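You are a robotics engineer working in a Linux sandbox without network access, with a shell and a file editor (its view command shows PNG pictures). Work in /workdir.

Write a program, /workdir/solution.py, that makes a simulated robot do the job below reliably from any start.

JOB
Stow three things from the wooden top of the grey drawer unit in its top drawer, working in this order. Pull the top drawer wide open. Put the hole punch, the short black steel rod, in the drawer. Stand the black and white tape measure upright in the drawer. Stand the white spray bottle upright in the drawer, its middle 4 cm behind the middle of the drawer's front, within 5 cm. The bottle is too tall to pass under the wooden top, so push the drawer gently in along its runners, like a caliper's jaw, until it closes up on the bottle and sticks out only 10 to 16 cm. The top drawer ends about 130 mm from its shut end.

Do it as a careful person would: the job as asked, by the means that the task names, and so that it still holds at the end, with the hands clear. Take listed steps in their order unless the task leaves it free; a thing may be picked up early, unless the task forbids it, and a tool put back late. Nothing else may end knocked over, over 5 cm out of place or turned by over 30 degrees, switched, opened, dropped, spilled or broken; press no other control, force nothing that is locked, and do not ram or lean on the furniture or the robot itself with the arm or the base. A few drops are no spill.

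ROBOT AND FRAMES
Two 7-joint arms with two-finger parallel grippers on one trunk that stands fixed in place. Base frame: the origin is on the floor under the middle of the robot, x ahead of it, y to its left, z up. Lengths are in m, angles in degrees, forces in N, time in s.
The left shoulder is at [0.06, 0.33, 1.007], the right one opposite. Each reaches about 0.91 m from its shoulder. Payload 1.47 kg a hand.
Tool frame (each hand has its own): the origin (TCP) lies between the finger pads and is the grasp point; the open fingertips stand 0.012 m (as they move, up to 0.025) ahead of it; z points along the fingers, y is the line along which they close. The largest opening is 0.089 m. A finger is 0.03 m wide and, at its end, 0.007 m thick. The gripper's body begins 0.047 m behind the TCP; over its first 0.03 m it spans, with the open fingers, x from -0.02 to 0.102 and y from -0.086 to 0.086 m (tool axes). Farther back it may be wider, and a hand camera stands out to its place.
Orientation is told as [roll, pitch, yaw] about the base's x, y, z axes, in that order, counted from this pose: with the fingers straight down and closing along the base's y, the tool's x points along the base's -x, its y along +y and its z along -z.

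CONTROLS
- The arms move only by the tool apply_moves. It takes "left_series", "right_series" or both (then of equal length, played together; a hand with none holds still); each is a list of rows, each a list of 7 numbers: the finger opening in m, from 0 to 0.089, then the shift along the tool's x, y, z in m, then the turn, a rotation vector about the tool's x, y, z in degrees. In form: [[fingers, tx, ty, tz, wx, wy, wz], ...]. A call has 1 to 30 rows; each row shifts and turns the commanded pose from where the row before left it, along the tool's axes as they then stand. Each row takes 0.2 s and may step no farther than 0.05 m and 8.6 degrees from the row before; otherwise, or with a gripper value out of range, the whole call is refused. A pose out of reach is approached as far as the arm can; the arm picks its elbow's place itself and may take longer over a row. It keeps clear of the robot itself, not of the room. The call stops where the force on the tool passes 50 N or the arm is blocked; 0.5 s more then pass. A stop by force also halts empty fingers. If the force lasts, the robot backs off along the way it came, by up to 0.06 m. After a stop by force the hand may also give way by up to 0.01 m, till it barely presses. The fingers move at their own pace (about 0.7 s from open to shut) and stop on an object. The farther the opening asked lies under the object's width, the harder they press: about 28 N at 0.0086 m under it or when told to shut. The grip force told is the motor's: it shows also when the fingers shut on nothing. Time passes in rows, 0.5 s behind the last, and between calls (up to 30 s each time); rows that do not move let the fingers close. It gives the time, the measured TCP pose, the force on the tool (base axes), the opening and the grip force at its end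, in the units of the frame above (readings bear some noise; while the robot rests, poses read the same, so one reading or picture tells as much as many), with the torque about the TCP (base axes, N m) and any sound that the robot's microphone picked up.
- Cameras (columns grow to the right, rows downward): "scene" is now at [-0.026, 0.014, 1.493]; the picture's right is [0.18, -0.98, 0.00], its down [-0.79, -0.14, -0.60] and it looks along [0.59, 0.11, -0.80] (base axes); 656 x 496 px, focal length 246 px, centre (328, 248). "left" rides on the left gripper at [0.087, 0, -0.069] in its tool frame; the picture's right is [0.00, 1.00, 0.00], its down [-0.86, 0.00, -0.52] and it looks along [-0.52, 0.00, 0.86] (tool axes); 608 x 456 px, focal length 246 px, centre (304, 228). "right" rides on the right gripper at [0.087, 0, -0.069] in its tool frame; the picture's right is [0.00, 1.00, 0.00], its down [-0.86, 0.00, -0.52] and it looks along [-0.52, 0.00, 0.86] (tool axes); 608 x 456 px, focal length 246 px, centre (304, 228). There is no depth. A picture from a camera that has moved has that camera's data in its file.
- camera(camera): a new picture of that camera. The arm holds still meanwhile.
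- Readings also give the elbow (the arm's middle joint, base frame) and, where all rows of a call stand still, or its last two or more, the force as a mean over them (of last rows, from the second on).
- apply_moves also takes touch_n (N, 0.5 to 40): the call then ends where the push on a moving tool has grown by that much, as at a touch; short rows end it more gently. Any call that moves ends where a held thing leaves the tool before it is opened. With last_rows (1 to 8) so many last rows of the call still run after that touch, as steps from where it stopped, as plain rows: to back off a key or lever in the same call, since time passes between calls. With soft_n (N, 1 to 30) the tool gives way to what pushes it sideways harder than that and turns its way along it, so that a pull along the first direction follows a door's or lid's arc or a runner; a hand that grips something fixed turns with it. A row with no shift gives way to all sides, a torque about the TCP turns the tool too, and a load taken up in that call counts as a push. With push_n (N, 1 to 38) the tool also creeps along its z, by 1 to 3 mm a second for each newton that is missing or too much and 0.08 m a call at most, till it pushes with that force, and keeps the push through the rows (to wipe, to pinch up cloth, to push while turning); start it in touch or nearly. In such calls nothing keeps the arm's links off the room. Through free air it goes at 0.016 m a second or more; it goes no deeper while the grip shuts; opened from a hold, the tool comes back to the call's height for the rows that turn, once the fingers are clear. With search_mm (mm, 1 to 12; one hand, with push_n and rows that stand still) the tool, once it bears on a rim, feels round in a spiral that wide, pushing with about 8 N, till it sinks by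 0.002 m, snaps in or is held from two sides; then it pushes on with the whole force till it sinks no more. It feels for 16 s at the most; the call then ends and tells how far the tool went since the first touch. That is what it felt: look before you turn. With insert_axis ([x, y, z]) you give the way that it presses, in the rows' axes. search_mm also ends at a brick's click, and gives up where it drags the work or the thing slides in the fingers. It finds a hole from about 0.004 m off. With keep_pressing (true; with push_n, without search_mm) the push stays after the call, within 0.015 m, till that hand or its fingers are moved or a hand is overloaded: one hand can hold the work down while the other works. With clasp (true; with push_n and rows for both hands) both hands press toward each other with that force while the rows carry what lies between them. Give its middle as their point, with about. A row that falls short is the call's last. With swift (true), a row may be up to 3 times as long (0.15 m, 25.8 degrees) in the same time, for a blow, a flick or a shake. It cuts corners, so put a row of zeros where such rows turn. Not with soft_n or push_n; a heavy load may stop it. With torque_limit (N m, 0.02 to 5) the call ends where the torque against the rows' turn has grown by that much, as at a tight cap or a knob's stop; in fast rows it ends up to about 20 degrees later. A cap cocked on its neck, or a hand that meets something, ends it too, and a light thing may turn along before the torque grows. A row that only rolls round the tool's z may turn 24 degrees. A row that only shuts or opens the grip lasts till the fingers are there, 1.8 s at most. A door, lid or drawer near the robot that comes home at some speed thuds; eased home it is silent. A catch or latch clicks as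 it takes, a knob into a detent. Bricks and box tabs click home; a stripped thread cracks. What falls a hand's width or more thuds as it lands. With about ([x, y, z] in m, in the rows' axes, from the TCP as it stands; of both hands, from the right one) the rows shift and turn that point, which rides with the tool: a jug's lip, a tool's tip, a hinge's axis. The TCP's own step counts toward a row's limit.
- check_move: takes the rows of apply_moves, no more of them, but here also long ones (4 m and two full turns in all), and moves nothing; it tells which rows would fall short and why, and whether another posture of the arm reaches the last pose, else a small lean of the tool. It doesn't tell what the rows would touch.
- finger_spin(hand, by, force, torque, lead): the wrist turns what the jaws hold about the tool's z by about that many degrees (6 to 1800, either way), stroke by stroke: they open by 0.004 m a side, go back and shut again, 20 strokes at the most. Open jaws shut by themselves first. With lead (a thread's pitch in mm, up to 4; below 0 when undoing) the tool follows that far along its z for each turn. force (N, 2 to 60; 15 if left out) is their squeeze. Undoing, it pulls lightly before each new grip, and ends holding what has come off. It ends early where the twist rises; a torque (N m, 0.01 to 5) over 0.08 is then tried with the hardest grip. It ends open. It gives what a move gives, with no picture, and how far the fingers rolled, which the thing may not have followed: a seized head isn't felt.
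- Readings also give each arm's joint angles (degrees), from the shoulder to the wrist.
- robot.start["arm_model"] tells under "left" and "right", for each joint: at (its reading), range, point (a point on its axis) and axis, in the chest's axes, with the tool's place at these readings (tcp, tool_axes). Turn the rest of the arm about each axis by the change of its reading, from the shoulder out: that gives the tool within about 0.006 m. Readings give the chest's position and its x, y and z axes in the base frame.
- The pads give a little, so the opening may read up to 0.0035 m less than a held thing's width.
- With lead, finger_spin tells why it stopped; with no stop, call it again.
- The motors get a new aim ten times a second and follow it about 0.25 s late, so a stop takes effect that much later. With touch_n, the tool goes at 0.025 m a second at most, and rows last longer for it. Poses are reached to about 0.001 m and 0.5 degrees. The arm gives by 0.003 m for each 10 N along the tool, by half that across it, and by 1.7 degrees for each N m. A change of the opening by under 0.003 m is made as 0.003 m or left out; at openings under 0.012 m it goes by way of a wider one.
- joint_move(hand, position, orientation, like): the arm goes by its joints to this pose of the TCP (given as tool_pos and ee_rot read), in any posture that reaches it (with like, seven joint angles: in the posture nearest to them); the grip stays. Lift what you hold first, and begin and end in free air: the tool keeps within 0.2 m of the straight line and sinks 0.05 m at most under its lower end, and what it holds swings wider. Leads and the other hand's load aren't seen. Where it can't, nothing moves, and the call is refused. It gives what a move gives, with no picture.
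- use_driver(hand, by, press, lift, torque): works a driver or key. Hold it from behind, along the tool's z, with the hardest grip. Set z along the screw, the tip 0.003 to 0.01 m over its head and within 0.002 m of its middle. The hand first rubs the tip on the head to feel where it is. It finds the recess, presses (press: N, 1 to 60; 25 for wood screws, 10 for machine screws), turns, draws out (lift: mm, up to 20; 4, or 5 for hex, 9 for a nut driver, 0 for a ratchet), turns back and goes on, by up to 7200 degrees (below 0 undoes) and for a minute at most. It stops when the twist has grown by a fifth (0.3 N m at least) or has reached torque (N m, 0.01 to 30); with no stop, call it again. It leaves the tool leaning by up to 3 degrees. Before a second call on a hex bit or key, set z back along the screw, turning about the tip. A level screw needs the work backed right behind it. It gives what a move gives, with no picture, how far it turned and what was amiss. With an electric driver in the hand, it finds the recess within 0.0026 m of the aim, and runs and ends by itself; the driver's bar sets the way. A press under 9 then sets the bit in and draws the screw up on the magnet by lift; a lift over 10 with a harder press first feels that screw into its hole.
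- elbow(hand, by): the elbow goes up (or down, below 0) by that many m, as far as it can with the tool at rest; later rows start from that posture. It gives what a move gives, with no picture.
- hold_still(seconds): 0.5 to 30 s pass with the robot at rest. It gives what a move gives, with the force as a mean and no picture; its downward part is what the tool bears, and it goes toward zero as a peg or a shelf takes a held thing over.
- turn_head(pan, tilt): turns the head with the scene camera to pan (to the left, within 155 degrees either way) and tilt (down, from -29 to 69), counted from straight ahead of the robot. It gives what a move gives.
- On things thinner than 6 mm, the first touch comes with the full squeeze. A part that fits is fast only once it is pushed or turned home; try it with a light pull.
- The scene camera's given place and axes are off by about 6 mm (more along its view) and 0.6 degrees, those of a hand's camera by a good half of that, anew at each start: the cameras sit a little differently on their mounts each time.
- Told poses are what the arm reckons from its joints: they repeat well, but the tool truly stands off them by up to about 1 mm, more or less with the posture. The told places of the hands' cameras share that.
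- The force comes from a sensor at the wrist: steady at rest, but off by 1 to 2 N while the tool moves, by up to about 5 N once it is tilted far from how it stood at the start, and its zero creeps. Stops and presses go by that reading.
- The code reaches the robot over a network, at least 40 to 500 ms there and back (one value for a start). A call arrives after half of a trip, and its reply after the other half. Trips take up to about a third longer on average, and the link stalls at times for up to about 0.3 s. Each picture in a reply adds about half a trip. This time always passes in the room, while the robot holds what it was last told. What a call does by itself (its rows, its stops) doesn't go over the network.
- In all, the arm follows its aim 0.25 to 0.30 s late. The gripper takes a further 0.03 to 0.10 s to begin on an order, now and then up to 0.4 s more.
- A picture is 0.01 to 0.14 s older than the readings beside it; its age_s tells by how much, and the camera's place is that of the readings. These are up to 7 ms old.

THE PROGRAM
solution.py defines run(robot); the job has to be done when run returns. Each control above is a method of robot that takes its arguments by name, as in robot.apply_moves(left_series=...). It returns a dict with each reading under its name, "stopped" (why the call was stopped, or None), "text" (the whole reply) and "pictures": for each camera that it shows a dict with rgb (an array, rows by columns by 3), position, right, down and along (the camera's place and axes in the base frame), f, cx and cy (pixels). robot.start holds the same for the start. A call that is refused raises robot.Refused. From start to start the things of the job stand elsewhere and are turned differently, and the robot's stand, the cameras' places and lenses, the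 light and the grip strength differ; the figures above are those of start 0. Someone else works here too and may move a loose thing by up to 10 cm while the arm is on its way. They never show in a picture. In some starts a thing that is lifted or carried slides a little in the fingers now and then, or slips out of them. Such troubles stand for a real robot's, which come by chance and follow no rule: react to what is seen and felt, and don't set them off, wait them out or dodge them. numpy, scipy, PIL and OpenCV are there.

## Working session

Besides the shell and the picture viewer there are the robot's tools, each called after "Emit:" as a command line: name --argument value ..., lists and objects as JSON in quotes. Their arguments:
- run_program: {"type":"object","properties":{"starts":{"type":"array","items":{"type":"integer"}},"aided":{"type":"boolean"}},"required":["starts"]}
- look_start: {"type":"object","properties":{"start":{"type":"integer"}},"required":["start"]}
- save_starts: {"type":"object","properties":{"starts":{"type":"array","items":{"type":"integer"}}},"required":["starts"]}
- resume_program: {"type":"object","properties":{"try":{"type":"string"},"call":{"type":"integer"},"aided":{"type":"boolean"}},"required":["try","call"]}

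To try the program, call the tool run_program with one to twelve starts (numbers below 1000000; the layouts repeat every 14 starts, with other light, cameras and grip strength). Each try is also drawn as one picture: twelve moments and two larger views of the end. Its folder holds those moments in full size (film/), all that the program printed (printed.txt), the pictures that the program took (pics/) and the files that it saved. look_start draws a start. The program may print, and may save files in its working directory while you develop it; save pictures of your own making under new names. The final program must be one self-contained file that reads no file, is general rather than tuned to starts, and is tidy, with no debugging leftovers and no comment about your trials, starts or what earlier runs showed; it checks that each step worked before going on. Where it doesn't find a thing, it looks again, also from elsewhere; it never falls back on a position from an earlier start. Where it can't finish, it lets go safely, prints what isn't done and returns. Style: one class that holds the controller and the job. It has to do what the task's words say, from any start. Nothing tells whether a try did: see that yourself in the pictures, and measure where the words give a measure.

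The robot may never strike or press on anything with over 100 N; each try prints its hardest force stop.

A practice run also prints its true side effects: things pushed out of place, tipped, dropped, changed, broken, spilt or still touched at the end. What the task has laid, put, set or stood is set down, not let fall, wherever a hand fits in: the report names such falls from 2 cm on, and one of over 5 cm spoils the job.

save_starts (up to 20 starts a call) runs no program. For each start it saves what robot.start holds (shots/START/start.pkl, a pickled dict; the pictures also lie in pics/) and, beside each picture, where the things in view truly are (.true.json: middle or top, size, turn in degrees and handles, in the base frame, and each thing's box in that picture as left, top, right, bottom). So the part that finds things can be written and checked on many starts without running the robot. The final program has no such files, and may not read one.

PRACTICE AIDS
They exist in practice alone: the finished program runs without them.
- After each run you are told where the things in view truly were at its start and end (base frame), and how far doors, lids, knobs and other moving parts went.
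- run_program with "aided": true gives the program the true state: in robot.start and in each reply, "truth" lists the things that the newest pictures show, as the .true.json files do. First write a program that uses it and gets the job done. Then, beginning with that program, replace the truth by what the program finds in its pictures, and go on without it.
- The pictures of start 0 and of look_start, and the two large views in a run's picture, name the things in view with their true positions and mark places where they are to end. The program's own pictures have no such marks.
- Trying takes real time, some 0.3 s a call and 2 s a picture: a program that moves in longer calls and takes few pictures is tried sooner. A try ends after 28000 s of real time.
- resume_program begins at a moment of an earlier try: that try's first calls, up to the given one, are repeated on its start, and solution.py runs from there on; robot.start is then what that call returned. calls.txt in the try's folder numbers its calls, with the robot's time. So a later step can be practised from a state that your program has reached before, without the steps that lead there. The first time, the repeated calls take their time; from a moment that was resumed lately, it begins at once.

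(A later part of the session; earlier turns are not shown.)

View /workdir/runs/008_start0/film.png

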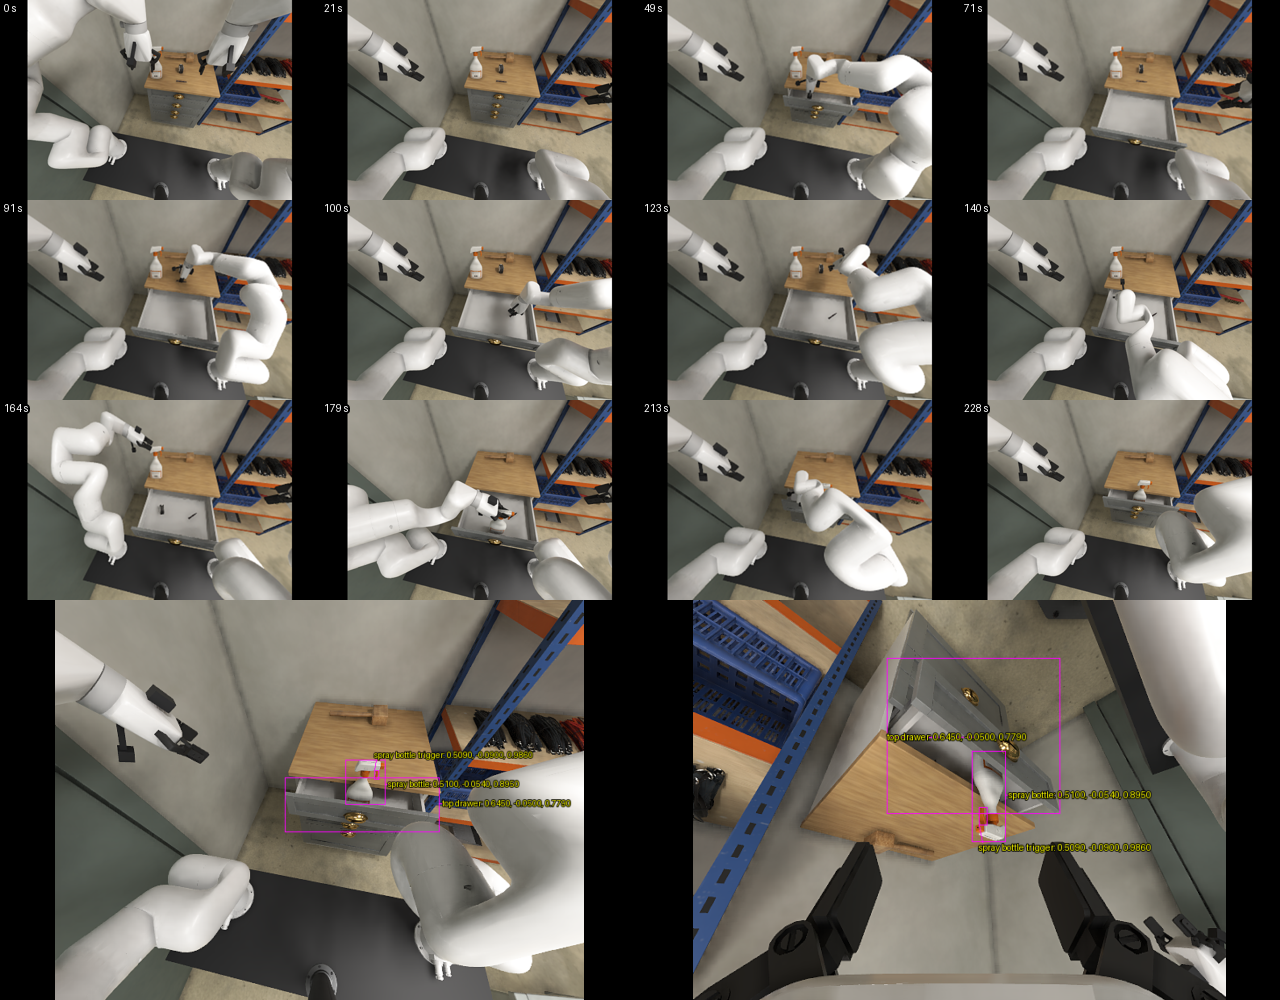

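```bash
cd /workdir; ls -la . dev runs; wc -l dev/*.py; cat dev/stow.py
```

```text
.:
total 60
drwxr-xr-x  7 agent agent  4096 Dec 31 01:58 .
drwxr-xr-x 22 root  root   4096 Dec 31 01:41 ..
drwxr-xr-x  2 agent agent  4096 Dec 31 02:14 dev
drwxr-xr-x  2 agent agent  4096 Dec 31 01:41 pics
drwxr-xr-x 10 agent agent  4096 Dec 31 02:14 runs
drwxr-xr-x 16 agent agent  4096 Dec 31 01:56 shots
-rw-r--r--  1 agent agent 30799 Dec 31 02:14 solution.py
drwxr-xr-x  3 agent agent  4096 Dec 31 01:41 start0

dev:
total 76
drwxr-xr-x 2 agent agent  4096 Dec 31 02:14 .
drwxr-xr-x 7 agent agent  4096 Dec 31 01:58 ..
-rw-r--r-- 1 agent agent  2516 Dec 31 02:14 aid.py
-rw-r--r-- 1 agent agent  1165 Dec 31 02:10 c1.py
-rw-r--r-- 1 agent agent   605 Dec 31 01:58 e1.py
-rw-r--r-- 1 agent agent   956 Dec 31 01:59 e2.py
-rw-r--r-- 1 agent agent  1221 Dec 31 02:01 e3.py
-rw-r--r-- 1 agent agent  1139 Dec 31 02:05 e4.py
-rw-r--r-- 1 agent agent   402 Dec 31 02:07 e5.py
-rw-r--r-- 1 agent agent  2589 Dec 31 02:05 lib0.py
-rw-r--r-- 1 agent agent   804 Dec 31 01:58 mont.py
-rw-r--r-- 1 agent agent 28283 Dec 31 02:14 stow.py
-rw-r--r-- 1 agent agent  1577 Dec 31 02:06 vz.py

runs:
total 40
drwxr-xr-x 10 agent agent 4096 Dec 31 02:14 .
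drwxr-xr-x  7 agent agent 4096 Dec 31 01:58 ..
drwxr-xr-x  3 agent agent 4096 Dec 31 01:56 002_start12
drwxr-xr-x  4 agent agent 4096 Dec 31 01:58 003_start0
drwxr-xr-x  4 agent agent 4096 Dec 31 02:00 004_start0
drwxr-xr-x  4 agent agent 4096 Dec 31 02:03 005_start0
drwxr-xr-x  4 agent agent 4096 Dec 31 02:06 006_start0
drwxr-xr-x  4 agent agent 4096 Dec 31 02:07 007_start10
drwxr-xr-x  4 agent agent 4096 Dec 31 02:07 007_start13
drwxr-xr-x  4 agent agent 4096 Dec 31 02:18 008_start0
   40 dev/aid.py
   22 dev/c1.py
   13 dev/e1.py
   23 dev/e2.py
   27 dev/e3.py
   19 dev/e4.py
    8 dev/e5.py
   47 dev/lib0.py
   14 dev/mont.py
  557 dev/stow.py
   23 dev/vz.py
  793 total
"""Stow a hole punch, a tape measure and a spray bottle in the top drawer of a drawer unit.

Poses are 4 x 4 matrices in the frame of the unit: its origin is the middle of the wooden top's
upper front edge, x points into the unit, y to the left and z up. Lengths are in m.
"""
import itertools

import cv2
import numpy as np
from numpy.linalg import inv, norm
from scipy.spatial.transform import Rotation


def shift(x=0.0, y=0.0, z=0.0):
    pose = np.eye(4)
    pose[:3, 3] = x, y, z
    return pose


def turn(axis, degrees):
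    i, j = {"x": (1, 2), "y": (2, 0), "z": (0, 1)}[axis]
    pose = np.eye(4)
    pose[i, i] = pose[j, j] = np.cos(np.radians(degrees))
    pose[j, i] = np.sin(np.radians(degrees))
    pose[i, j] = -pose[j, i]
    return pose


def aim(position, heading=0.0, tilt=0.0, roll=0.0):
    """Tool pose whose fingers lean by tilt from straight down toward heading."""
    down = np.diag([-1.0, 1.0, -1.0, 1.0])
    return shift(*position) @ turn("z", heading) @ turn("y", -tilt) @ down @ turn("z", roll)


def carry_points(poses, points):
    return points @ np.swapaxes(poses[..., :3, :3], -1, -2) + poses[..., None, :3, 3]


def apart(a, b):
    """Distance and angle (degrees) between poses."""
    cosine = (np.sum(a[..., :3, :3] * b[..., :3, :3], axis=(-1, -2)) - 1) / 2
    return norm(a[..., :3, 3] - b[..., :3, 3], axis=-1), np.degrees(np.arccos(np.clip(cosine, -1, 1)))


def direction(vectors):
    return vectors / np.maximum(norm(vectors, axis=-1, keepdims=True), 1e-9)


def block(low, high, pose=np.eye(4), margin=0.0):
    """Box as its middle's pose and its half sizes."""
    low, high = np.array(low, float), np.array(high, float)
    return pose @ shift(*(low + high) / 2), (high - low) / 2 + margin


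HANDS = {"left": 1, "right": -1}
OPEN = 0.088
UPPER_ARM, FOREARM, WRIST_OFFSET, HAND_LENGTH = 0.298, 0.351, 0.076, 0.247
PLATE_EDGE = 0.16

TOP_DEPTH, TOP_HALF_WIDTH, TOP_THICKNESS = 0.59, 0.305, 0.03
FRONT_FACE, FRONT_THICKNESS, FRONT_TOP = 0.029, 0.032, -0.029
HANDLE_LEVEL, FLOOR_LEVEL, INNER_HALF_WIDTH = -0.0955, -0.135, 0.228
BOTTLE_SETBACK = 0.04

PUNCH, TAPE, BOTTLE = "hole punch", "tape measure", "spray bottle"

# A thing's frame lies in the middle of its underside, x along its length. "boxes" and "balls"
# bound it; "grips" are (tool pose, width, cost); "rests" are the ways it can stand or lie.
THINGS = {
    PUNCH: {
        "boxes": [((-0.048, -0.008, 0), (0.048, 0.008, 0.015))],
        "balls": [(x, 0, 0.008, 0.008) for x in np.linspace(-0.042, 0.042, 7)],
        "grips": [(aim((0.006, 0, 0.006), heading + skew, tilt, roll), 0.012, tilt / 25 + abs(skew) / 10)
                  for heading in (0, 180) for skew in (0, -20, 20)
                  for tilt in (0, 10, 20, 30, 40) for roll in (0, 180) if tilt or not heading],
        "rests": [np.eye(4)],
    },
    TAPE: {
        "boxes": [((-0.036, -0.016, 0), (0.036, 0.016, 0.067))],
        "balls": [(x, 0, z, 0.017) for x in (-0.022, 0, 0.022) for z in (0.017, 0.05)],
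        "grips": [(aim((0, 0, height), heading + side, tilt, roll), width, cost + tilt / 60)
                  for heading, height, width, cost in ((0, 0.04, 0.032, 0), (90, 0.03, 0.072, 1.5))
                  for side in (0, 180) for tilt in range(0, 71, 10) for roll in (0, 180) if tilt or not side],
        "rests": [np.eye(4)] + [shift(z=0.016) @ turn("x", a) @ shift(z=-0.033) for a in (90, -90)],
    },
    BOTTLE: {
        "boxes": [((-0.052, -0.029, 0), (0.052, 0.029, 0.14)), ((-0.059, -0.02, 0.14), (0.041, 0.02, 0.27))],
        "balls": [(x, 0, z, 0.029) for x in (-0.025, 0.025) for z in (0.029, 0.07, 0.11)]
        + [(0, 0, 0.16, 0.025), (0, 0, 0.2, 0.02), (-0.04, 0, 0.21, 0.012)]
        + [(x, 0, 0.25, 0.02) for x in (-0.042, -0.01, 0.024)],
        "grips": [(aim((ahead * np.sin(np.radians(tilt)), 0, 0.256), heading, tilt, roll), 0.027, tilt / 60)
                  for heading, ahead in ((180, -0.005), (0, -0.022))
                  for tilt in range(0, 91, 10) for roll in (0, 180) if tilt or heading]
        + [(aim((0, 0, 0.188), 180 + side, tilt, roll) @ shift(z=-0.008), 0.027, 3 + abs(side) / 90)
           for side in (0, -30, 30, -90, 90) for tilt in (65, 80, 90) for roll in (0, 180)],
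        "rests": [np.eye(4)] + [shift(z=0.029) @ turn("x", a) @ shift(z=-0.1) for a in (90, -90)],
    },
}


class Stower:
    """The controller and the job."""

    def __init__(self, robot):
        self.robot = robot
        self.state = dict(robot.start)
        self.unit = np.eye(4)
        self.opening = 0.0
        self.jaws = {hand: OPEN for hand in HANDS}
        self.places = {}
        self.held = None

    # ---- Moving the arms ----

    def call(self, control, **arguments):
        reply = getattr(self.robot, control)(**arguments)
        self.state.update(reply)
        return reply

    def tool(self, hand):
        roll, pitch, yaw = self.state[f"{hand}_ee_rot"]
        pose = turn("z", yaw) @ turn("y", pitch) @ turn("x", roll) @ aim((0, 0, 0))
        return inv(self.unit) @ shift(*self.state[f"{hand}_tool_pos"]) @ pose

    def width(self, hand):
        return self.state[f"{hand}_gripper_width"]

    def force(self, hand):
        return self.unit[:3, :3].T @ self.state[f"{hand}_force"]

    def rows(self, hand, path, stride, swing):
        """Rows that take the tool through the poses of path."""
        rows, here = [], self.tool(hand)
        for there in path:
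            offset = there[:3, 3] - here[:3, 3]
            rotation = Rotation.from_matrix(here[:3, :3].T @ there[:3, :3]).as_rotvec()
            count = int(max(norm(offset) / stride, np.degrees(norm(rotation)) / swing)) + 1
            for k in range(count):
                axes = here[:3, :3] @ Rotation.from_rotvec(rotation * k / count).as_matrix()
                rows.append([self.jaws[hand], *(axes.T @ offset / count).tolist(),
                             *np.degrees(rotation / count).tolist()])
            here = there
        return rows

    def reachable(self, hand, path):
        reply = self.robot.check_move(**{f"{hand}_series": self.rows(hand, path, 1.0, 180)})
        return "fall short" not in reply["text"]

    def glide(self, hand, path, stride=0.035, swing=8.0, **options):
        """Follow path; returns why the arm stopped early, or None."""
        rows = self.rows(hand, path, stride, swing)
        for first in range(0, len(rows), 30):
            stopped = self.call("apply_moves", **{f"{hand}_series": rows[first:first + 30]}, **options)["stopped"]
            if stopped:
                return stopped
        return None

    def move(self, hand, path, **options):
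        """Follow path to its end, or raise."""
        stopped = self.glide(hand, path, **options)
        distance, angle = apart(self.tool(hand), path[-1])
        if stopped or distance > 0.012 or angle > 5:
            raise RuntimeError(f"the {hand} hand did not arrive: {stopped or 'out of reach'}")

    def feel(self, hand, goal, newtons=3.0, stride=0.005):
        """Go toward goal until the tool meets something; tells whether it did."""
        return bool(self.glide(hand, [goal], stride, touch_n=newtons))

    def set_jaws(self, hand, width, **options):
        self.jaws[hand] = float(width)
        self.call("apply_moves", **{f"{hand}_series": [[self.jaws[hand], 0, 0, 0, 0, 0, 0]] * 2}, **options)
        return self.width(hand)

    def parking(self, hand):
        """Pose beside the drawer, out of the head's view, from which the hand's camera sees the top."""
        side = HANDS[hand]
        return inv(self.unit) @ aim((0.3, 0.38 * side, 1.2), -45 * side, 28)

    def parked(self, hand):
        distance, angle = apart(self.tool(hand), self.parking(hand))
        return distance < 0.02 and angle < 8

    def travel(self, hand, goal):
        for path in self.routes(hand, self.tool(hand), goal, self.jaws[hand]):
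            if self.reachable(hand, path):
                return self.move(hand, path)
        raise RuntimeError(f"the {hand} hand has no clear way")

    def park(self, *hands):
        for hand in hands:
            if not self.parked(hand):
                self.travel(hand, self.parking(hand))

    # ---- The robot's shape and the room's ----

    @staticmethod
    def fingertip(width):
        """How far the fingertips stand ahead of the TCP at this opening."""
        return np.sqrt(0.055 ** 2 - (width / 2 - 0.008) ** 2) - 0.0294

    def hand_balls(self, width):
        """Spheres (x, y, z, radius) that cover the hand, in the tool frame."""
        tip, half = self.fingertip(width), width / 2
        side = [(x, half + 0.004, tip - 0.004, 0.004) for x in (-0.012, 0, 0.012)]
        side += [(x, half + 0.007, tip - back, 0.008) for x in (-0.009, 0.009) for back in (0.018, 0.034)]
        side += [(0, half + 0.014, tip - 0.052, 0.015), (0, 0.041 + 0.4 * width, -0.045 - 0.3 * width, 0.015),
                 (-0.01, 0.04, -0.06, 0.015), (0.02, 0.04, -0.06, 0.015),
                 (0.005, 0.024, -0.08, 0.035), (0.003, 0.018, -0.115, 0.04), (0, 0.014, -0.15, 0.042)]
        middle = [(-0.044, 0, -0.097, 0.026), (0.087, 0, -0.078, 0.028), (0.055, 0, -0.1, 0.016),
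                  (0, 0, -0.19, 0.046), (0, 0, -0.23, 0.046), (0, 0, -0.27, 0.046)]
        return np.array(side + [(x, -y, z, r) for x, y, z, r in side] + middle)

    def shoulder(self, hand):
        point = np.add(self.robot.start["arm_model"][hand]["point"][1], self.robot.start["chest position"])
        return carry_points(inv(self.unit), point[None])[0]

    def posture(self, hand, poses):
        """Wrist, elbow, the last joint's angle from its stop, and the cost of the arm's strain."""
        shoulder, axis = self.shoulder(hand), poses[..., :3, 2]
        heel = poses[..., :3, 3] - HAND_LENGTH * axis

        def across(vectors, normal):
            return direction(vectors - normal * np.sum(vectors * normal, axis=-1, keepdims=True))

        span = norm(heel + WRIST_OFFSET * across(shoulder - heel, axis) - shoulder, axis=-1)
        elbow = shoulder + (0, 0, 0.1)
        for _ in range(3):
            crank = across(elbow - heel, axis)
            wrist = heel + WRIST_OFFSET * crank
            line, length = direction(wrist - shoulder), norm(wrist - shoulder, axis=-1, keepdims=True)
            along = np.clip((length ** 2 + UPPER_ARM ** 2 - FOREARM ** 2) / (2 * length), -UPPER_ARM, UPPER_ARM)
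            elbow = shoulder + along * line + np.sqrt(UPPER_ARM ** 2 - along ** 2) * across(np.array([0, 0, 1.0]), line)
        twist = np.degrees(np.arctan2(np.sum(crank * poses[..., :3, 1], -1), np.sum(crank * poses[..., :3, 0], -1))) % 360
        bend = np.degrees(np.arccos(np.clip(np.sum(direction(heel - elbow) * axis, -1), -1, 1)))
        strain = (np.maximum(span - 0.6, 0) / 0.03 + np.maximum(0.3 - span, 0) / 0.05
                  + np.maximum(np.abs(twist - 180) - 135, 0) / 20
                  + np.maximum(25 - bend, 0) / 15 + np.maximum(bend - 125, 0) / 20)
        return wrist, elbow, twist, np.where((span > 0.643) | (span < 0.2), np.inf, strain)

    def inner_face(self):
        return FRONT_FACE + FRONT_THICKNESS - self.opening

    def obstacles(self, hand, ignore):
        """Boxes to keep off; the first two are the faces that things stand on."""
        face, inner = FRONT_FACE - self.opening, self.inner_face()
        boxes = [block((0, -TOP_HALF_WIDTH, -TOP_THICKNESS), (TOP_DEPTH, TOP_HALF_WIDTH, 0)),
                 block((inner, -0.25, -0.17), (0.1, 0.25, FLOOR_LEVEL)),
                 block((FRONT_FACE, -0.29, -0.9), (TOP_DEPTH, 0.29, -TOP_THICKNESS)),
                 block((0, -2, -0.9), (1, -0.325, 1.5)),
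                 block((TOP_DEPTH, -2, -0.9), (1, 2, 1.5)),
                 block((-2, 0.74, -0.9), (1, 2, 1.5)),
                 block((-0.07, -0.07, -0.32), (0.11, 0.07, 0.02), self.tool("left" if hand == "right" else "right"))]
        boxes += [block((inner, y - 0.012, -0.17), (0.1, y + 0.012, -0.04))
                  for y in (-INNER_HALF_WIDTH - 0.01, INNER_HALF_WIDTH + 0.01)]
        if "front" not in ignore:
            boxes += [block((face, -0.29, -0.175), (inner, 0.29, FRONT_TOP)),
                      block((face - 0.028, -0.05, HANDLE_LEVEL - 0.02), (face, 0.05, HANDLE_LEVEL + 0.02))]
        if "back" not in ignore:
            boxes.append(block((0.4, -TOP_HALF_WIDTH, 0), (TOP_DEPTH, TOP_HALF_WIDTH, 0.065)))
        for name, pose in self.places.items():
            if name not in ignore:
                boxes += [block(low, high, pose, 0.003) for low, high in THINGS[name]["boxes"]]
        return boxes

    def clearance(self, hand, poses, width, ignore=(), load=None):
        """Least gaps of arm, hand and load to the standing faces and to all else, and the strain."""
        balls = self.hand_balls(width)
        if load:
            name, in_hand = load
            cover = np.array(THINGS[name]["balls"])
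            balls = np.vstack([balls, np.column_stack([carry_points(in_hand, cover[:, :3]), cover[:, 3]])])
        wrist, elbow, twist, strain = self.posture(hand, poses)
        shares = np.linspace(0, 1, 6)
        forearm = wrist[..., None, :] + shares[:, None] * (elbow - wrist)[..., None, :]
< truncated lines 327-328 >
...lls[:, 3], 0.055 + 0.035 * shares])
        gaps = []
        for pose, half in self.obstacles(hand, ignore):
            beyond = np.abs((points - pose[:3, 3].astype(np.float32)) @ pose[:3, :3].astype(np.float32)) - half.astype(np.float32)
            x, y, z = np.moveaxis(np.maximum(beyond, 0), -1, 0)
            gaps.append((np.sqrt(x * x + y * y + z * z) - radii).min(axis=-1))
        return np.min(gaps[:2], axis=0), np.min(gaps[2:], axis=0), twist, strain

    def pose_cost(self, hand, poses, width, ignore=(), load=None):
        ground, other, _, strain = self.clearance(hand, poses, width, ignore, load)
        return np.where((ground < -0.003) | (other < 0.001), np.inf, strain + np.maximum(0.03 - other, 0) / 0.012)

    # ---- Planning ----

    def routes(self, hand, start, goal, width, ignore=(), load=None):
        """The best few clear paths between two poses, each by way of one more point."""
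        relative = Rotation.from_matrix(goal[:3, :3] @ start[:3, :3].T)
        spin = 2 * np.arctan2(*relative.as_quat(canonical=True)[2:])
        lean = (Rotation.from_rotvec([0, 0, -spin]) * relative).as_rotvec()
        first, last = start[:3, 3], goal[:3, 3]
        vias = [(first + last) / 2 + (0, y, z) for y in (0, -0.08, 0.08) for z in (0, 0.06, 0.14)]
        vias += [np.array([x, end[1] + y, max(end[2], 0.03) + z]) for end in (first, last)
                 for x in (-0.08, -0.2) for y in (0, -0.12, 0.12) for z in (0, 0.1)]
        vias += [end + (0, 0, z) for end in (first, last) for z in (0.06, 0.14)]
        share = np.linspace(0, 1, 33)
        early, late = np.minimum(2 * share, 1), np.maximum(2 * share - 1, 0)
        lines = np.array([first + early[:, None] * (via - first) + late[:, None] * (last - via) for via in vias])
        lengths = norm(np.diff(lines, axis=1), axis=-1).sum(axis=1)
        found = []
        for whole in (spin, spin - np.copysign(2 * np.pi, spin)):
            paths = np.tile(np.eye(4), (3, *lines.shape[:2], 1, 1))
            paths[..., :3, 3] = lines
            for k, timing in enumerate((share, early, late)):
                turning = Rotation.from_rotvec(timing[:, None] * [0, 0, whole]) * Rotation.from_rotvec(timing[:, None] * lean)
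                paths[k, :, :, :3, :3] = turning.as_matrix() @ start[:3, :3]
            ground, other, twist, strain = self.clearance(hand, paths, width, ignore, load)
            gap = np.minimum(ground + 0.01, other)
            least = np.minimum(gap[..., [0, -1]].min(axis=-1) - 0.002, 0.012)
            strain = np.minimum(strain, 6)
            cost = (4 * lengths + abs(whole) / 3 + strain.mean(axis=-1) + strain.max(axis=-1) / 2
                    + 150 * np.maximum(0.05 - gap, 0).mean(axis=-1)
                    + 4 * (np.abs(np.diff(twist, axis=-1)) > 180).sum(axis=-1))
            cost[gap.min(axis=-1) < least] = np.inf
            for k in range(3):
                best = np.argmin(cost[k])
                found.append((cost[k, best], list(paths[k, best, 4::4])))
        return [path for cost, path in sorted(found, key=lambda entry: entry[0]) if np.isfinite(cost)]

    @staticmethod
    def jaw_gap(name, width):
        """Opening with which the jaws come over a thing of this width."""
        return min(OPEN, width + (0.03 if name == PUNCH else 0.045))

    def level_under(self, pose):
        return 0.0 if pose[2, 3] > FLOOR_LEVEL / 2 else FLOOR_LEVEL

    def grasp_pose(self, name, grip, width):
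        """The grip on the thing where it is, raised so that the fingertips clear what it rests on."""
        pose = self.places[name] @ grip
        lowest = pose[2, 3] + self.fingertip(width) * pose[2, 2] - 0.015 * abs(pose[2, 0])
        return shift(z=max(0.0, self.level_under(self.places[name]) + 0.0015 - lowest)) @ pose

    def ignored(self, name):
        return (name, "back") if self.places[name][0, 3] > 0.33 else (name,)

    def targets(self, name, final):
        """Upright poses in the drawer for a thing, and their costs."""
        inner = self.inner_face()
        if name == BOTTLE and final:
            spots, yaws = [(BOTTLE_SETBACK, 0, 0)], (90, -90)
        else:
            wish = {PUNCH: -0.13, TAPE: 0.13, BOTTLE: 0.0}[name]
            spots = [(x, y, 4 * abs(y - wish)) for x in (0.14, 0.2) for y in (-0.13, 0, 0.13)]
            yaws = range(0, 360, 15)
        poses = [shift(inner + x, y, FLOOR_LEVEL) @ turn("z", yaw) for x, y, _ in spots for yaw in yaws]
        return np.array(poses), np.repeat([cost for _, _, cost in spots], len(yaws))

    def placings(self, hand, name, start, in_hand, width, final):
        """Ways to set a held thing down, the best first: (cost, tool pose, pose above it)."""
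        targets, cost = self.targets(name, final)
        poses, gap = targets @ inv(in_hand), min(OPEN, width + 0.016)
        above = shift(z=0.025 - FLOOR_LEVEL) @ poses
        cost = (cost + self.pose_cost(hand, poses, gap, (name,), (name, in_hand))
                + self.pose_cost(hand, above, gap, (name,), (name, in_hand)) / 2
                + np.abs(self.posture(hand, poses)[2] - self.posture(hand, start)[2]) / 150)
        return [(cost[k], poses[k], above[k]) for k in np.argsort(cost)[:4] if np.isfinite(cost[k])]

    def plan_pick(self, name, final):
        """A hand, a grip and the path to a pose short of it, such that the thing can be stowed."""
        options, ignore = [], self.ignored(name)
        for hand, (grip, width, cost) in itertools.product(HANDS, THINGS[name]["grips"]):
            pose = self.grasp_pose(name, grip, width)
            if abs(pose[2, 1]) > 0.2 or pose[2, 2] > 0.05:
                continue
            stages = np.array([pose, pose @ shift(z=-0.04), pose @ shift(z=-0.1), shift(z=0.025) @ pose])
            cost += self.pose_cost(hand, stages, self.jaw_gap(name, width), ignore).max()
            if not np.isfinite(cost):
                continue
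            placings = self.placings(hand, name, pose, inv(pose) @ self.places[name], width, final)
            if placings:
                busy = [other for other in HANDS if not self.parked(other)]
                if busy:
                    cost += apart(self.tool(hand), pose)[1] / 45 if hand in busy else 3
                options.append((cost + placings[0][0], hand, grip, width, stages, placings))
        for _, hand, grip, width, stages, placings in sorted(options, key=lambda option: option[0])[:10]:
            self.park(*(other for other in HANDS if other != hand))
            pose, _, hover, lifted = stages
            load = name, inv(pose) @ self.places[name]
            for way_in in self.routes(hand, self.tool(hand), hover, self.jaw_gap(name, width))[:3]:
                if not self.reachable(hand, way_in + [pose, lifted]):
                    continue
                for _, target, above in placings[:2]:
                    for way_out in self.routes(hand, lifted, above, width, ignore, load)[:2]:
                        if self.reachable(hand, way_in + [pose, lifted] + way_out + [target]):
                            return hand, grip, width, way_in
                break
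        return None

    # ---- The job ----

    def pull_handle(self, hand):
        """Pinch the cup pull from above and below and draw the drawer out by a hand's width."""
        def at(x):
            return aim((x, 0, HANDLE_LEVEL), 0, 90, -90 * HANDS[hand])

        face, gap = FRONT_FACE - self.opening, 0.07
        self.jaws[hand] = gap
        self.travel(hand, at(face - 0.1))
        self.move(hand, [at(face - 0.055)])
        if not self.feel(hand, at(face)):
            raise RuntimeError("the drawer's front is not where it was seen")
        error = self.tool(hand)[0, 3] + self.fingertip(gap) - face
        if abs(error) > 0.015:
            raise RuntimeError("the fingers met something short of the drawer's front")
        self.unit = self.unit @ shift(x=error)
        self.move(hand, [at(face - self.fingertip(0.035) - 0.002)])
        if not 0.025 < self.set_jaws(hand, 0, soft_n=2) < 0.045:
            raise RuntimeError("the jaws missed the handle")
        start = self.tool(hand)
        self.unit = self.unit @ shift(z=start[2, 3] - HANDLE_LEVEL)
        start = self.tool(hand)
        self.glide(hand, [shift(x=-0.03) @ start], 0.004)
        if self.width(hand) > 0.025:
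            self.glide(hand, [shift(x=self.opening - 0.12) @ start], 0.012)
        if self.width(hand) > 0.025:
            self.opening += start[0, 3] - self.tool(hand)[0, 3]
        self.set_jaws(hand, gap)
        self.move(hand, [shift(x=-0.035, z=0.004) @ self.tool(hand)])

    def take_front(self, end):
        """Pinch the upper edge of the drawer's front at a spot from which it can be slid to end."""
        def at(opening, y, roll, lift=0.0):
            return aim((FRONT_FACE + FRONT_THICKNESS / 2 - opening, y, FRONT_TOP - 0.008 + lift), 90, 0, roll)

        gap, options = 0.066, []
        for hand, y, roll in itertools.product(HANDS, (-0.18, -0.14, -0.08, 0.08, 0.14, 0.18), (0, 180)):
            stages = np.array([at(self.opening, y, roll, 0.08), at(self.opening, y, roll), at(end, y, roll)])
            costs = self.pose_cost(hand, stages[:2], gap, ("front",)), self.posture(hand, stages)[3]
            options.append((sum(cost.max() for cost in costs) + 2 * self.parked(hand), hand, stages))
        for cost, hand, stages in sorted(options, key=lambda option: option[0])[:8]:
            self.park(*(other for other in HANDS if other != hand))
            for path in self.routes(hand, self.tool(hand), stages[0], gap)[:3] if np.isfinite(cost) else []:
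                if self.reachable(hand, path + list(stages[1:])):
                    self.jaws[hand] = gap
                    self.move(hand, path)
                    self.move(hand, [shift(z=0.045) @ stages[1]])
                    if self.feel(hand, stages[1], 4) or abs(self.set_jaws(hand, 0.026) - 0.03) > 0.004:
                        raise RuntimeError("the jaws missed the drawer's front")
                    self.opening = FRONT_FACE + FRONT_THICKNESS / 2 - self.tool(hand)[0, 3]
                    return hand
        raise RuntimeError("the drawer's front is out of reach")

    def slide_drawer(self, hand, end, stride, **options):
        self.glide(hand, [shift(x=self.opening - end) @ self.tool(hand)], stride, **options)
        self.opening = FRONT_FACE + FRONT_THICKNESS / 2 - self.tool(hand)[0, 3]

    def leave_front(self, hand):
        self.set_jaws(hand, 0.055)
        self.move(hand, [shift(z=0.08) @ self.tool(hand)])
        self.jaws[hand] = OPEN
        self.park(hand)

    def open_drawer(self):
        self.pull_handle("left" if self.unit[1, 3] > 0.03 else "right")
        widest = min(0.44, self.unit[0, 3] + FRONT_FACE - PLATE_EDGE - 0.012)
        hand = self.take_front(widest)
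        self.slide_drawer(hand, widest - 0.03, 0.015)
        self.slide_drawer(hand, widest, 0.004, touch_n=12)
        self.leave_front(hand)

    def pick(self, name):
        """Take hold of a thing; returns the hand and whether the grip suits the thing's goal."""
        for _ in range(6):
            final = True
            plan = self.plan_pick(name, final)
            if not plan and name == BOTTLE:
                final = False
                plan = self.plan_pick(name, final)
            if not plan:
                raise RuntimeError(f"no hand gets at the {name}")
            hand, grip, width, path = plan
            self.jaws[hand] = self.jaw_gap(name, width)
            self.move(hand, path)
            if self.approach(hand, name, grip, width):
                break
        else:
            raise RuntimeError(f"the {name} is never where it was seen")
        self.held = name, inv(self.tool(hand)) @ self.places[name]
        if abs(self.set_jaws(hand, 0) - width) > 0.008:
            raise RuntimeError(f"the jaws missed the {name}")
        self.held = name, inv(self.tool(hand)) @ self.places.pop(name)
        return hand, final

    def approach(self, hand, name, grip, width):
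        """Come in along the fingers, looking on the way; False if the thing is elsewhere by now."""
        for back, slack in ((0.05, 0.02), (0.0, 0.012)):
            expected = self.grasp_pose(name, grip, width)
            self.inspect(hand, name)
            pose = self.grasp_pose(name, grip, width)
            distance, angle = apart(pose, expected)
            if distance > slack or angle > 15:
                self.move(hand, [expected @ shift(z=-0.1)])
                return False
            self.move(hand, [pose @ shift(z=-0.05)])
        if name == PUNCH:
            self.feel(hand, shift(z=-0.008) @ pose)
            if abs(self.tool(hand)[2, 3] - pose[2, 3]) > 0.007:
                raise RuntimeError("the fingers met something beside the punch")
            self.move(hand, [shift(z=0.0015) @ self.tool(hand)])
        elif self.feel(hand, pose, 4):
            raise RuntimeError(f"the fingers met the {name}")
        return True

    def place(self, hand, final):
        name, in_hand = self.held
        width = self.width(hand)
        self.move(hand, [shift(z=0.025) @ self.tool(hand)], stride=0.008)
        self.check_load(hand)
        start = self.tool(hand)
        ways = ((path, target) for _, target, above in self.placings(hand, name, start, in_hand, width, final)
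                for path in self.routes(hand, start, above, width, (name, "back"), self.held)[:3]
                if self.reachable(hand, path + [target]))
        path, target = next(ways, (None, None))
        if not path:
            raise RuntimeError(f"no way into the drawer with the {name}")
        self.move(hand, path, stride=0.025, swing=6)
        self.check_load(hand)
        self.move(hand, [shift(z=0.035) @ target], stride=0.02)
        self.check_load(hand)
        if not self.feel(hand, shift(z=-0.012) @ target, 3):
            raise RuntimeError(f"the {name} did not meet the drawer's floor")
        self.places[name], self.held = self.tool(hand) @ in_hand, None
        self.set_jaws(hand, min(OPEN, width + 0.018))
        self.move(hand, [self.tool(hand) @ shift(z=-0.05), shift(z=0.04) @ self.tool(hand) @ shift(z=-0.08)], stride=0.015)
        self.jaws[hand] = OPEN
        self.park(hand)

    def close_drawer(self):
        end = FRONT_FACE + FRONT_THICKNESS + BOTTLE_SETBACK + 0.029
        hand = self.take_front(end)
        self.slide_drawer(hand, end + 0.03, 0.006)
        self.slide_drawer(hand, end, 0.002, touch_n=6)
        self.leave_front(hand)

    def work(self):
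        self.find_unit()
        self.park(*HANDS)
        self.survey()
        self.open_drawer()
        for name in THINGS:
            final = False
            while not final:
                self.survey()
                hand, final = self.pick(name)
                self.place(hand, final)
        self.survey()
        self.close_drawer()
        self.survey()


def run(robot):
    Stower(robot).work()
```

```bash
cd /workdir; cat dev/aid.py; cat dev/vz.py; cat dev/mont.py; cat dev/c1.py
```

```text
import time
class Aided(Stower):
    def truth(self): return {t['name']:t for t in self.state.get('truth',[])}
    def true_pose(self,t):
        n=t['name']; c=t['centre']
        if n==PUNCH: P=shift(c[0],c[1],c[2]-0.006)@turn('z',t['yaw']-90)
        elif n==TAPE: P=shift(c[0],c[1],t['foot_top_z'][0])@turn('z',t['yaw'])
        else: P=shift(c[0],c[1],t['foot_top_z'][0])@turn('z',t['yaw'])@shift(0.0035)
        return inv(self.unit)@P
    def call(self,control,**a):
        r=super().call(control,**a)
        if control=='apply_moves':
            h='left' if 'left_series' in a else 'right'; T=self.tool(h); tw=self.posture(h,T)
            print('  %5.1f %s n%d'%(r['t'],h[0],len(a[h+'_series'])),{k:v for k,v in a.items() if 'series' not in k} or '',np.round(T[:3,3],4).tolist(),'F',r[h+'_force'],'w',r[h+'_gripper_width'],'q',[int(q) for q in r[h+'_joint angles']],'tw %.0f st %.1f'%(tw[2],tw[3]),(r['stopped'] or '')[:150],*[f'{k}:{r[k]}' for k in r if 'sound' in k])
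        return r
    def reachable(self,hand,path):
        r=self.robot.check_move(**{f"{hand}_series": self.rows(hand, path, 1.0, 180)})
        if 'fall short' in r['text']: print('   CHECK',len(path),r['text'][:170])
        return 'fall short' not in r['text']
    def find_unit(self):
        hd=self.truth()['top drawer']['handles'][0]; self.unit=shift(hd[0]-0.004,hd[1],0.895)
    def update(self,cams,tag):
        for c in cams:
            self.call('camera',camera=c)
            for n,t in self.truth().items():
                if n in THINGS and not (self.held and self.held[0]==n): self.places[n]=self.true_pose(t)
        print(tag,'unit',np.round(self.unit[:3,3],4).tolist(),'open %.4f'%self.opening,[(n[:5],t['centre'],t.get('yaw'),t.get('tilt'),t.get('now')) for n,t in self.truth().items() if n in THINGS or n in('top drawer','spray bottle trigger')])
    def survey(self): self.update(('left','right','scene'),'SURVEY')
    def inspect(self,hand,name): self.update((hand,),'INSPECT')
    def check_load(self,hand):
        self.update((hand,'scene'),'LOAD')
    def plan_pick(self,name,final):
        t=time.process_time(); p=super().plan_pick(name,final)
        print('PLAN',name,final,p and (p[0],'z',np.round(self.grasp_pose(name,p[1],p[2])[:3,2],2).tolist(),'x',np.round(self.grasp_pose(name,p[1],p[2])[:3,0],2).tolist(),np.round(p[1][:3,3],3).tolist(),p[2]),'cpu %.1f'%(time.process_time()-t))
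        return p
def run(robot):
    try: Aided(robot).work()
    except RuntimeError as e: print('FAILED',e)
import json,cv2,numpy as np,os
def load(f):
    f=f[:-4] if f.endswith('.png') else f
    c=json.load(open(f+'.json')); c={k:(np.array(v) if isinstance(v,list) else v) for k,v in c.items()}
    c['rgb']=cv2.imread(f+'.png')[:,:,::-1].copy()
    if os.path.exists(f+'.true.json'): c['truth']={t['name']:t for t in json.load(open(f+'.true.json'))['things']}
    return c
def proj(c,P):
    d=np.asarray(P,float)-c['position']; z=d@c['along']
    return np.stack([c['cx']+c['f']*(d@c['right'])/z,c['cy']+c['f']*(d@c['down'])/z],-1)
def rect(c,o,u,v,ur,vr,res=0.0005,grid=0.01,lab=2):
    us=np.arange(ur[0],ur[1],res); vs=np.arange(vr[1],vr[0],-res)
    P=np.array(o)+us[None,:,None]*np.array(u)+vs[:,None,None]*np.array(v)
    q=proj(c,P).astype(np.float32)-0.5
    im=cv2.remap(c['rgb'][:,:,::-1],q[...,0],q[...,1],cv2.INTER_CUBIC).copy()
    ov=im.copy()
    for k in range(int(np.ceil(ur[0]/grid)),int(ur[1]/grid)+1):
        X=int(round((k*grid-ur[0])/res)); cv2.line(ov,(X,0),(X,len(vs)),(0,255,0) if k%5 else (255,0,0),1)
        if k%lab==0: cv2.putText(im,str(int(round(k*grid*1000))),(X-10,12),0,0.35,(0,0,255),1);cv2.putText(ov,str(int(round(k*grid*1000))),(X-10,12),0,0.35,(0,0,255),1)
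    for k in range(int(np.ceil(vr[0]/grid)),int(vr[1]/grid)+1):
        Y=int(round((vr[1]-k*grid)/res)); cv2.line(ov,(0,Y),(len(us),Y),(0,255,0) if k%5 else (255,0,0),1)
        if k%lab==0: cv2.putText(im,str(int(round(k*grid*1000))),(0,Y+4),0,0.35,(0,0,255),1);cv2.putText(ov,str(int(round(k*grid*1000))),(0,Y+4),0,0.35,(0,0,255),1)
    return cv2.addWeighted(im,0.75,ov,0.25,0)
import sys,cv2,numpy as np
def mont(files,out,cols=3,scale=1.0,label=True):
    ims=[cv2.imread(f) if isinstance(f,str) else f for f in files]
    H=max(i.shape[0] for i in ims);W=max(i.shape[1] for i in ims)
    ims=[cv2.copyMakeBorder(i,0,H-i.shape[0],0,W-i.shape[1],0) for i in ims]
    if label:
        for i,f in zip(ims,files):
            if isinstance(f,str): cv2.putText(i,f.split('/')[-1][:-4],(3,14),0,0.5,(0,255,255),1)
    while len(ims)%cols: ims.append(np.zeros_like(ims[0]))
    m=np.vstack([np.hstack(ims[i:i+cols]) for i in range(0,len(ims),cols)])
    if scale!=1: m=cv2.resize(m,None,fx=scale,fy=scale,interpolation=cv2.INTER_AREA if scale<1 else cv2.INTER_CUBIC)
    cv2.imwrite(out,m)
if __name__=='__main__':
    mont(sys.argv[4:],sys.argv[1],int(sys.argv[2]),float(sys.argv[3]))
from vz import *
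from mont import mont
def polymask(c,P):
    m=np.zeros(c['rgb'].shape[:2],np.uint8); cv2.fillConvexPoly(m,np.int32(proj(c,P)),1); return m>0
ims=[]
for s in range(14):
    row=[]
    for cam in ('scene','left','right'):
        c=load(f'../shots/{s}/pics/000_{cam}'); T=load(f'../shots/{s}/pics/000_scene')['truth']
        o=np.array(T['top drawer']['handles'][0])+[-0.004,0,0.1]
        L=np.log(cv2.GaussianBlur(c['rgb'].astype(np.float32),(0,0),0.7)+8)
        F=np.dstack([L[...,0]-L[...,1],L[...,2]-L[...,1],L[...,1]])
        m=polymask(c,o+np.array([[0.02,-.25,0],[0.02,.25,0],[.4,.25,0],[.4,-.25,0]]))&(F[...,0]-F[...,1]>0.4)&(F[...,2]>4)
        w=np.median(F[m],0)
        g=np.median(F[polymask(c,o+np.array([[0.03,-.2,-.1],[0.03,.2,-.1],[.03,.2,-.6],[.03,-.2,-.6]]))],0)
        row.append('w %5.2f %5.2f %4.2f g-w %5.2f %5.2f %5.2f'%(*w,*(g-w)))
        if s in(0,4,7) and cam!='right' or (s in (0,4) and cam=='right'):
            G=F-w
            vis=np.dstack([128+200*G[...,1],128+100*G[...,2],128+250*G[...,0]]).clip(0,255).astype(np.uint8)
            ims.append(vis)
    print(s,' | '.join(row))
mont(ims[:6],'/tmp/a.png',3)
```

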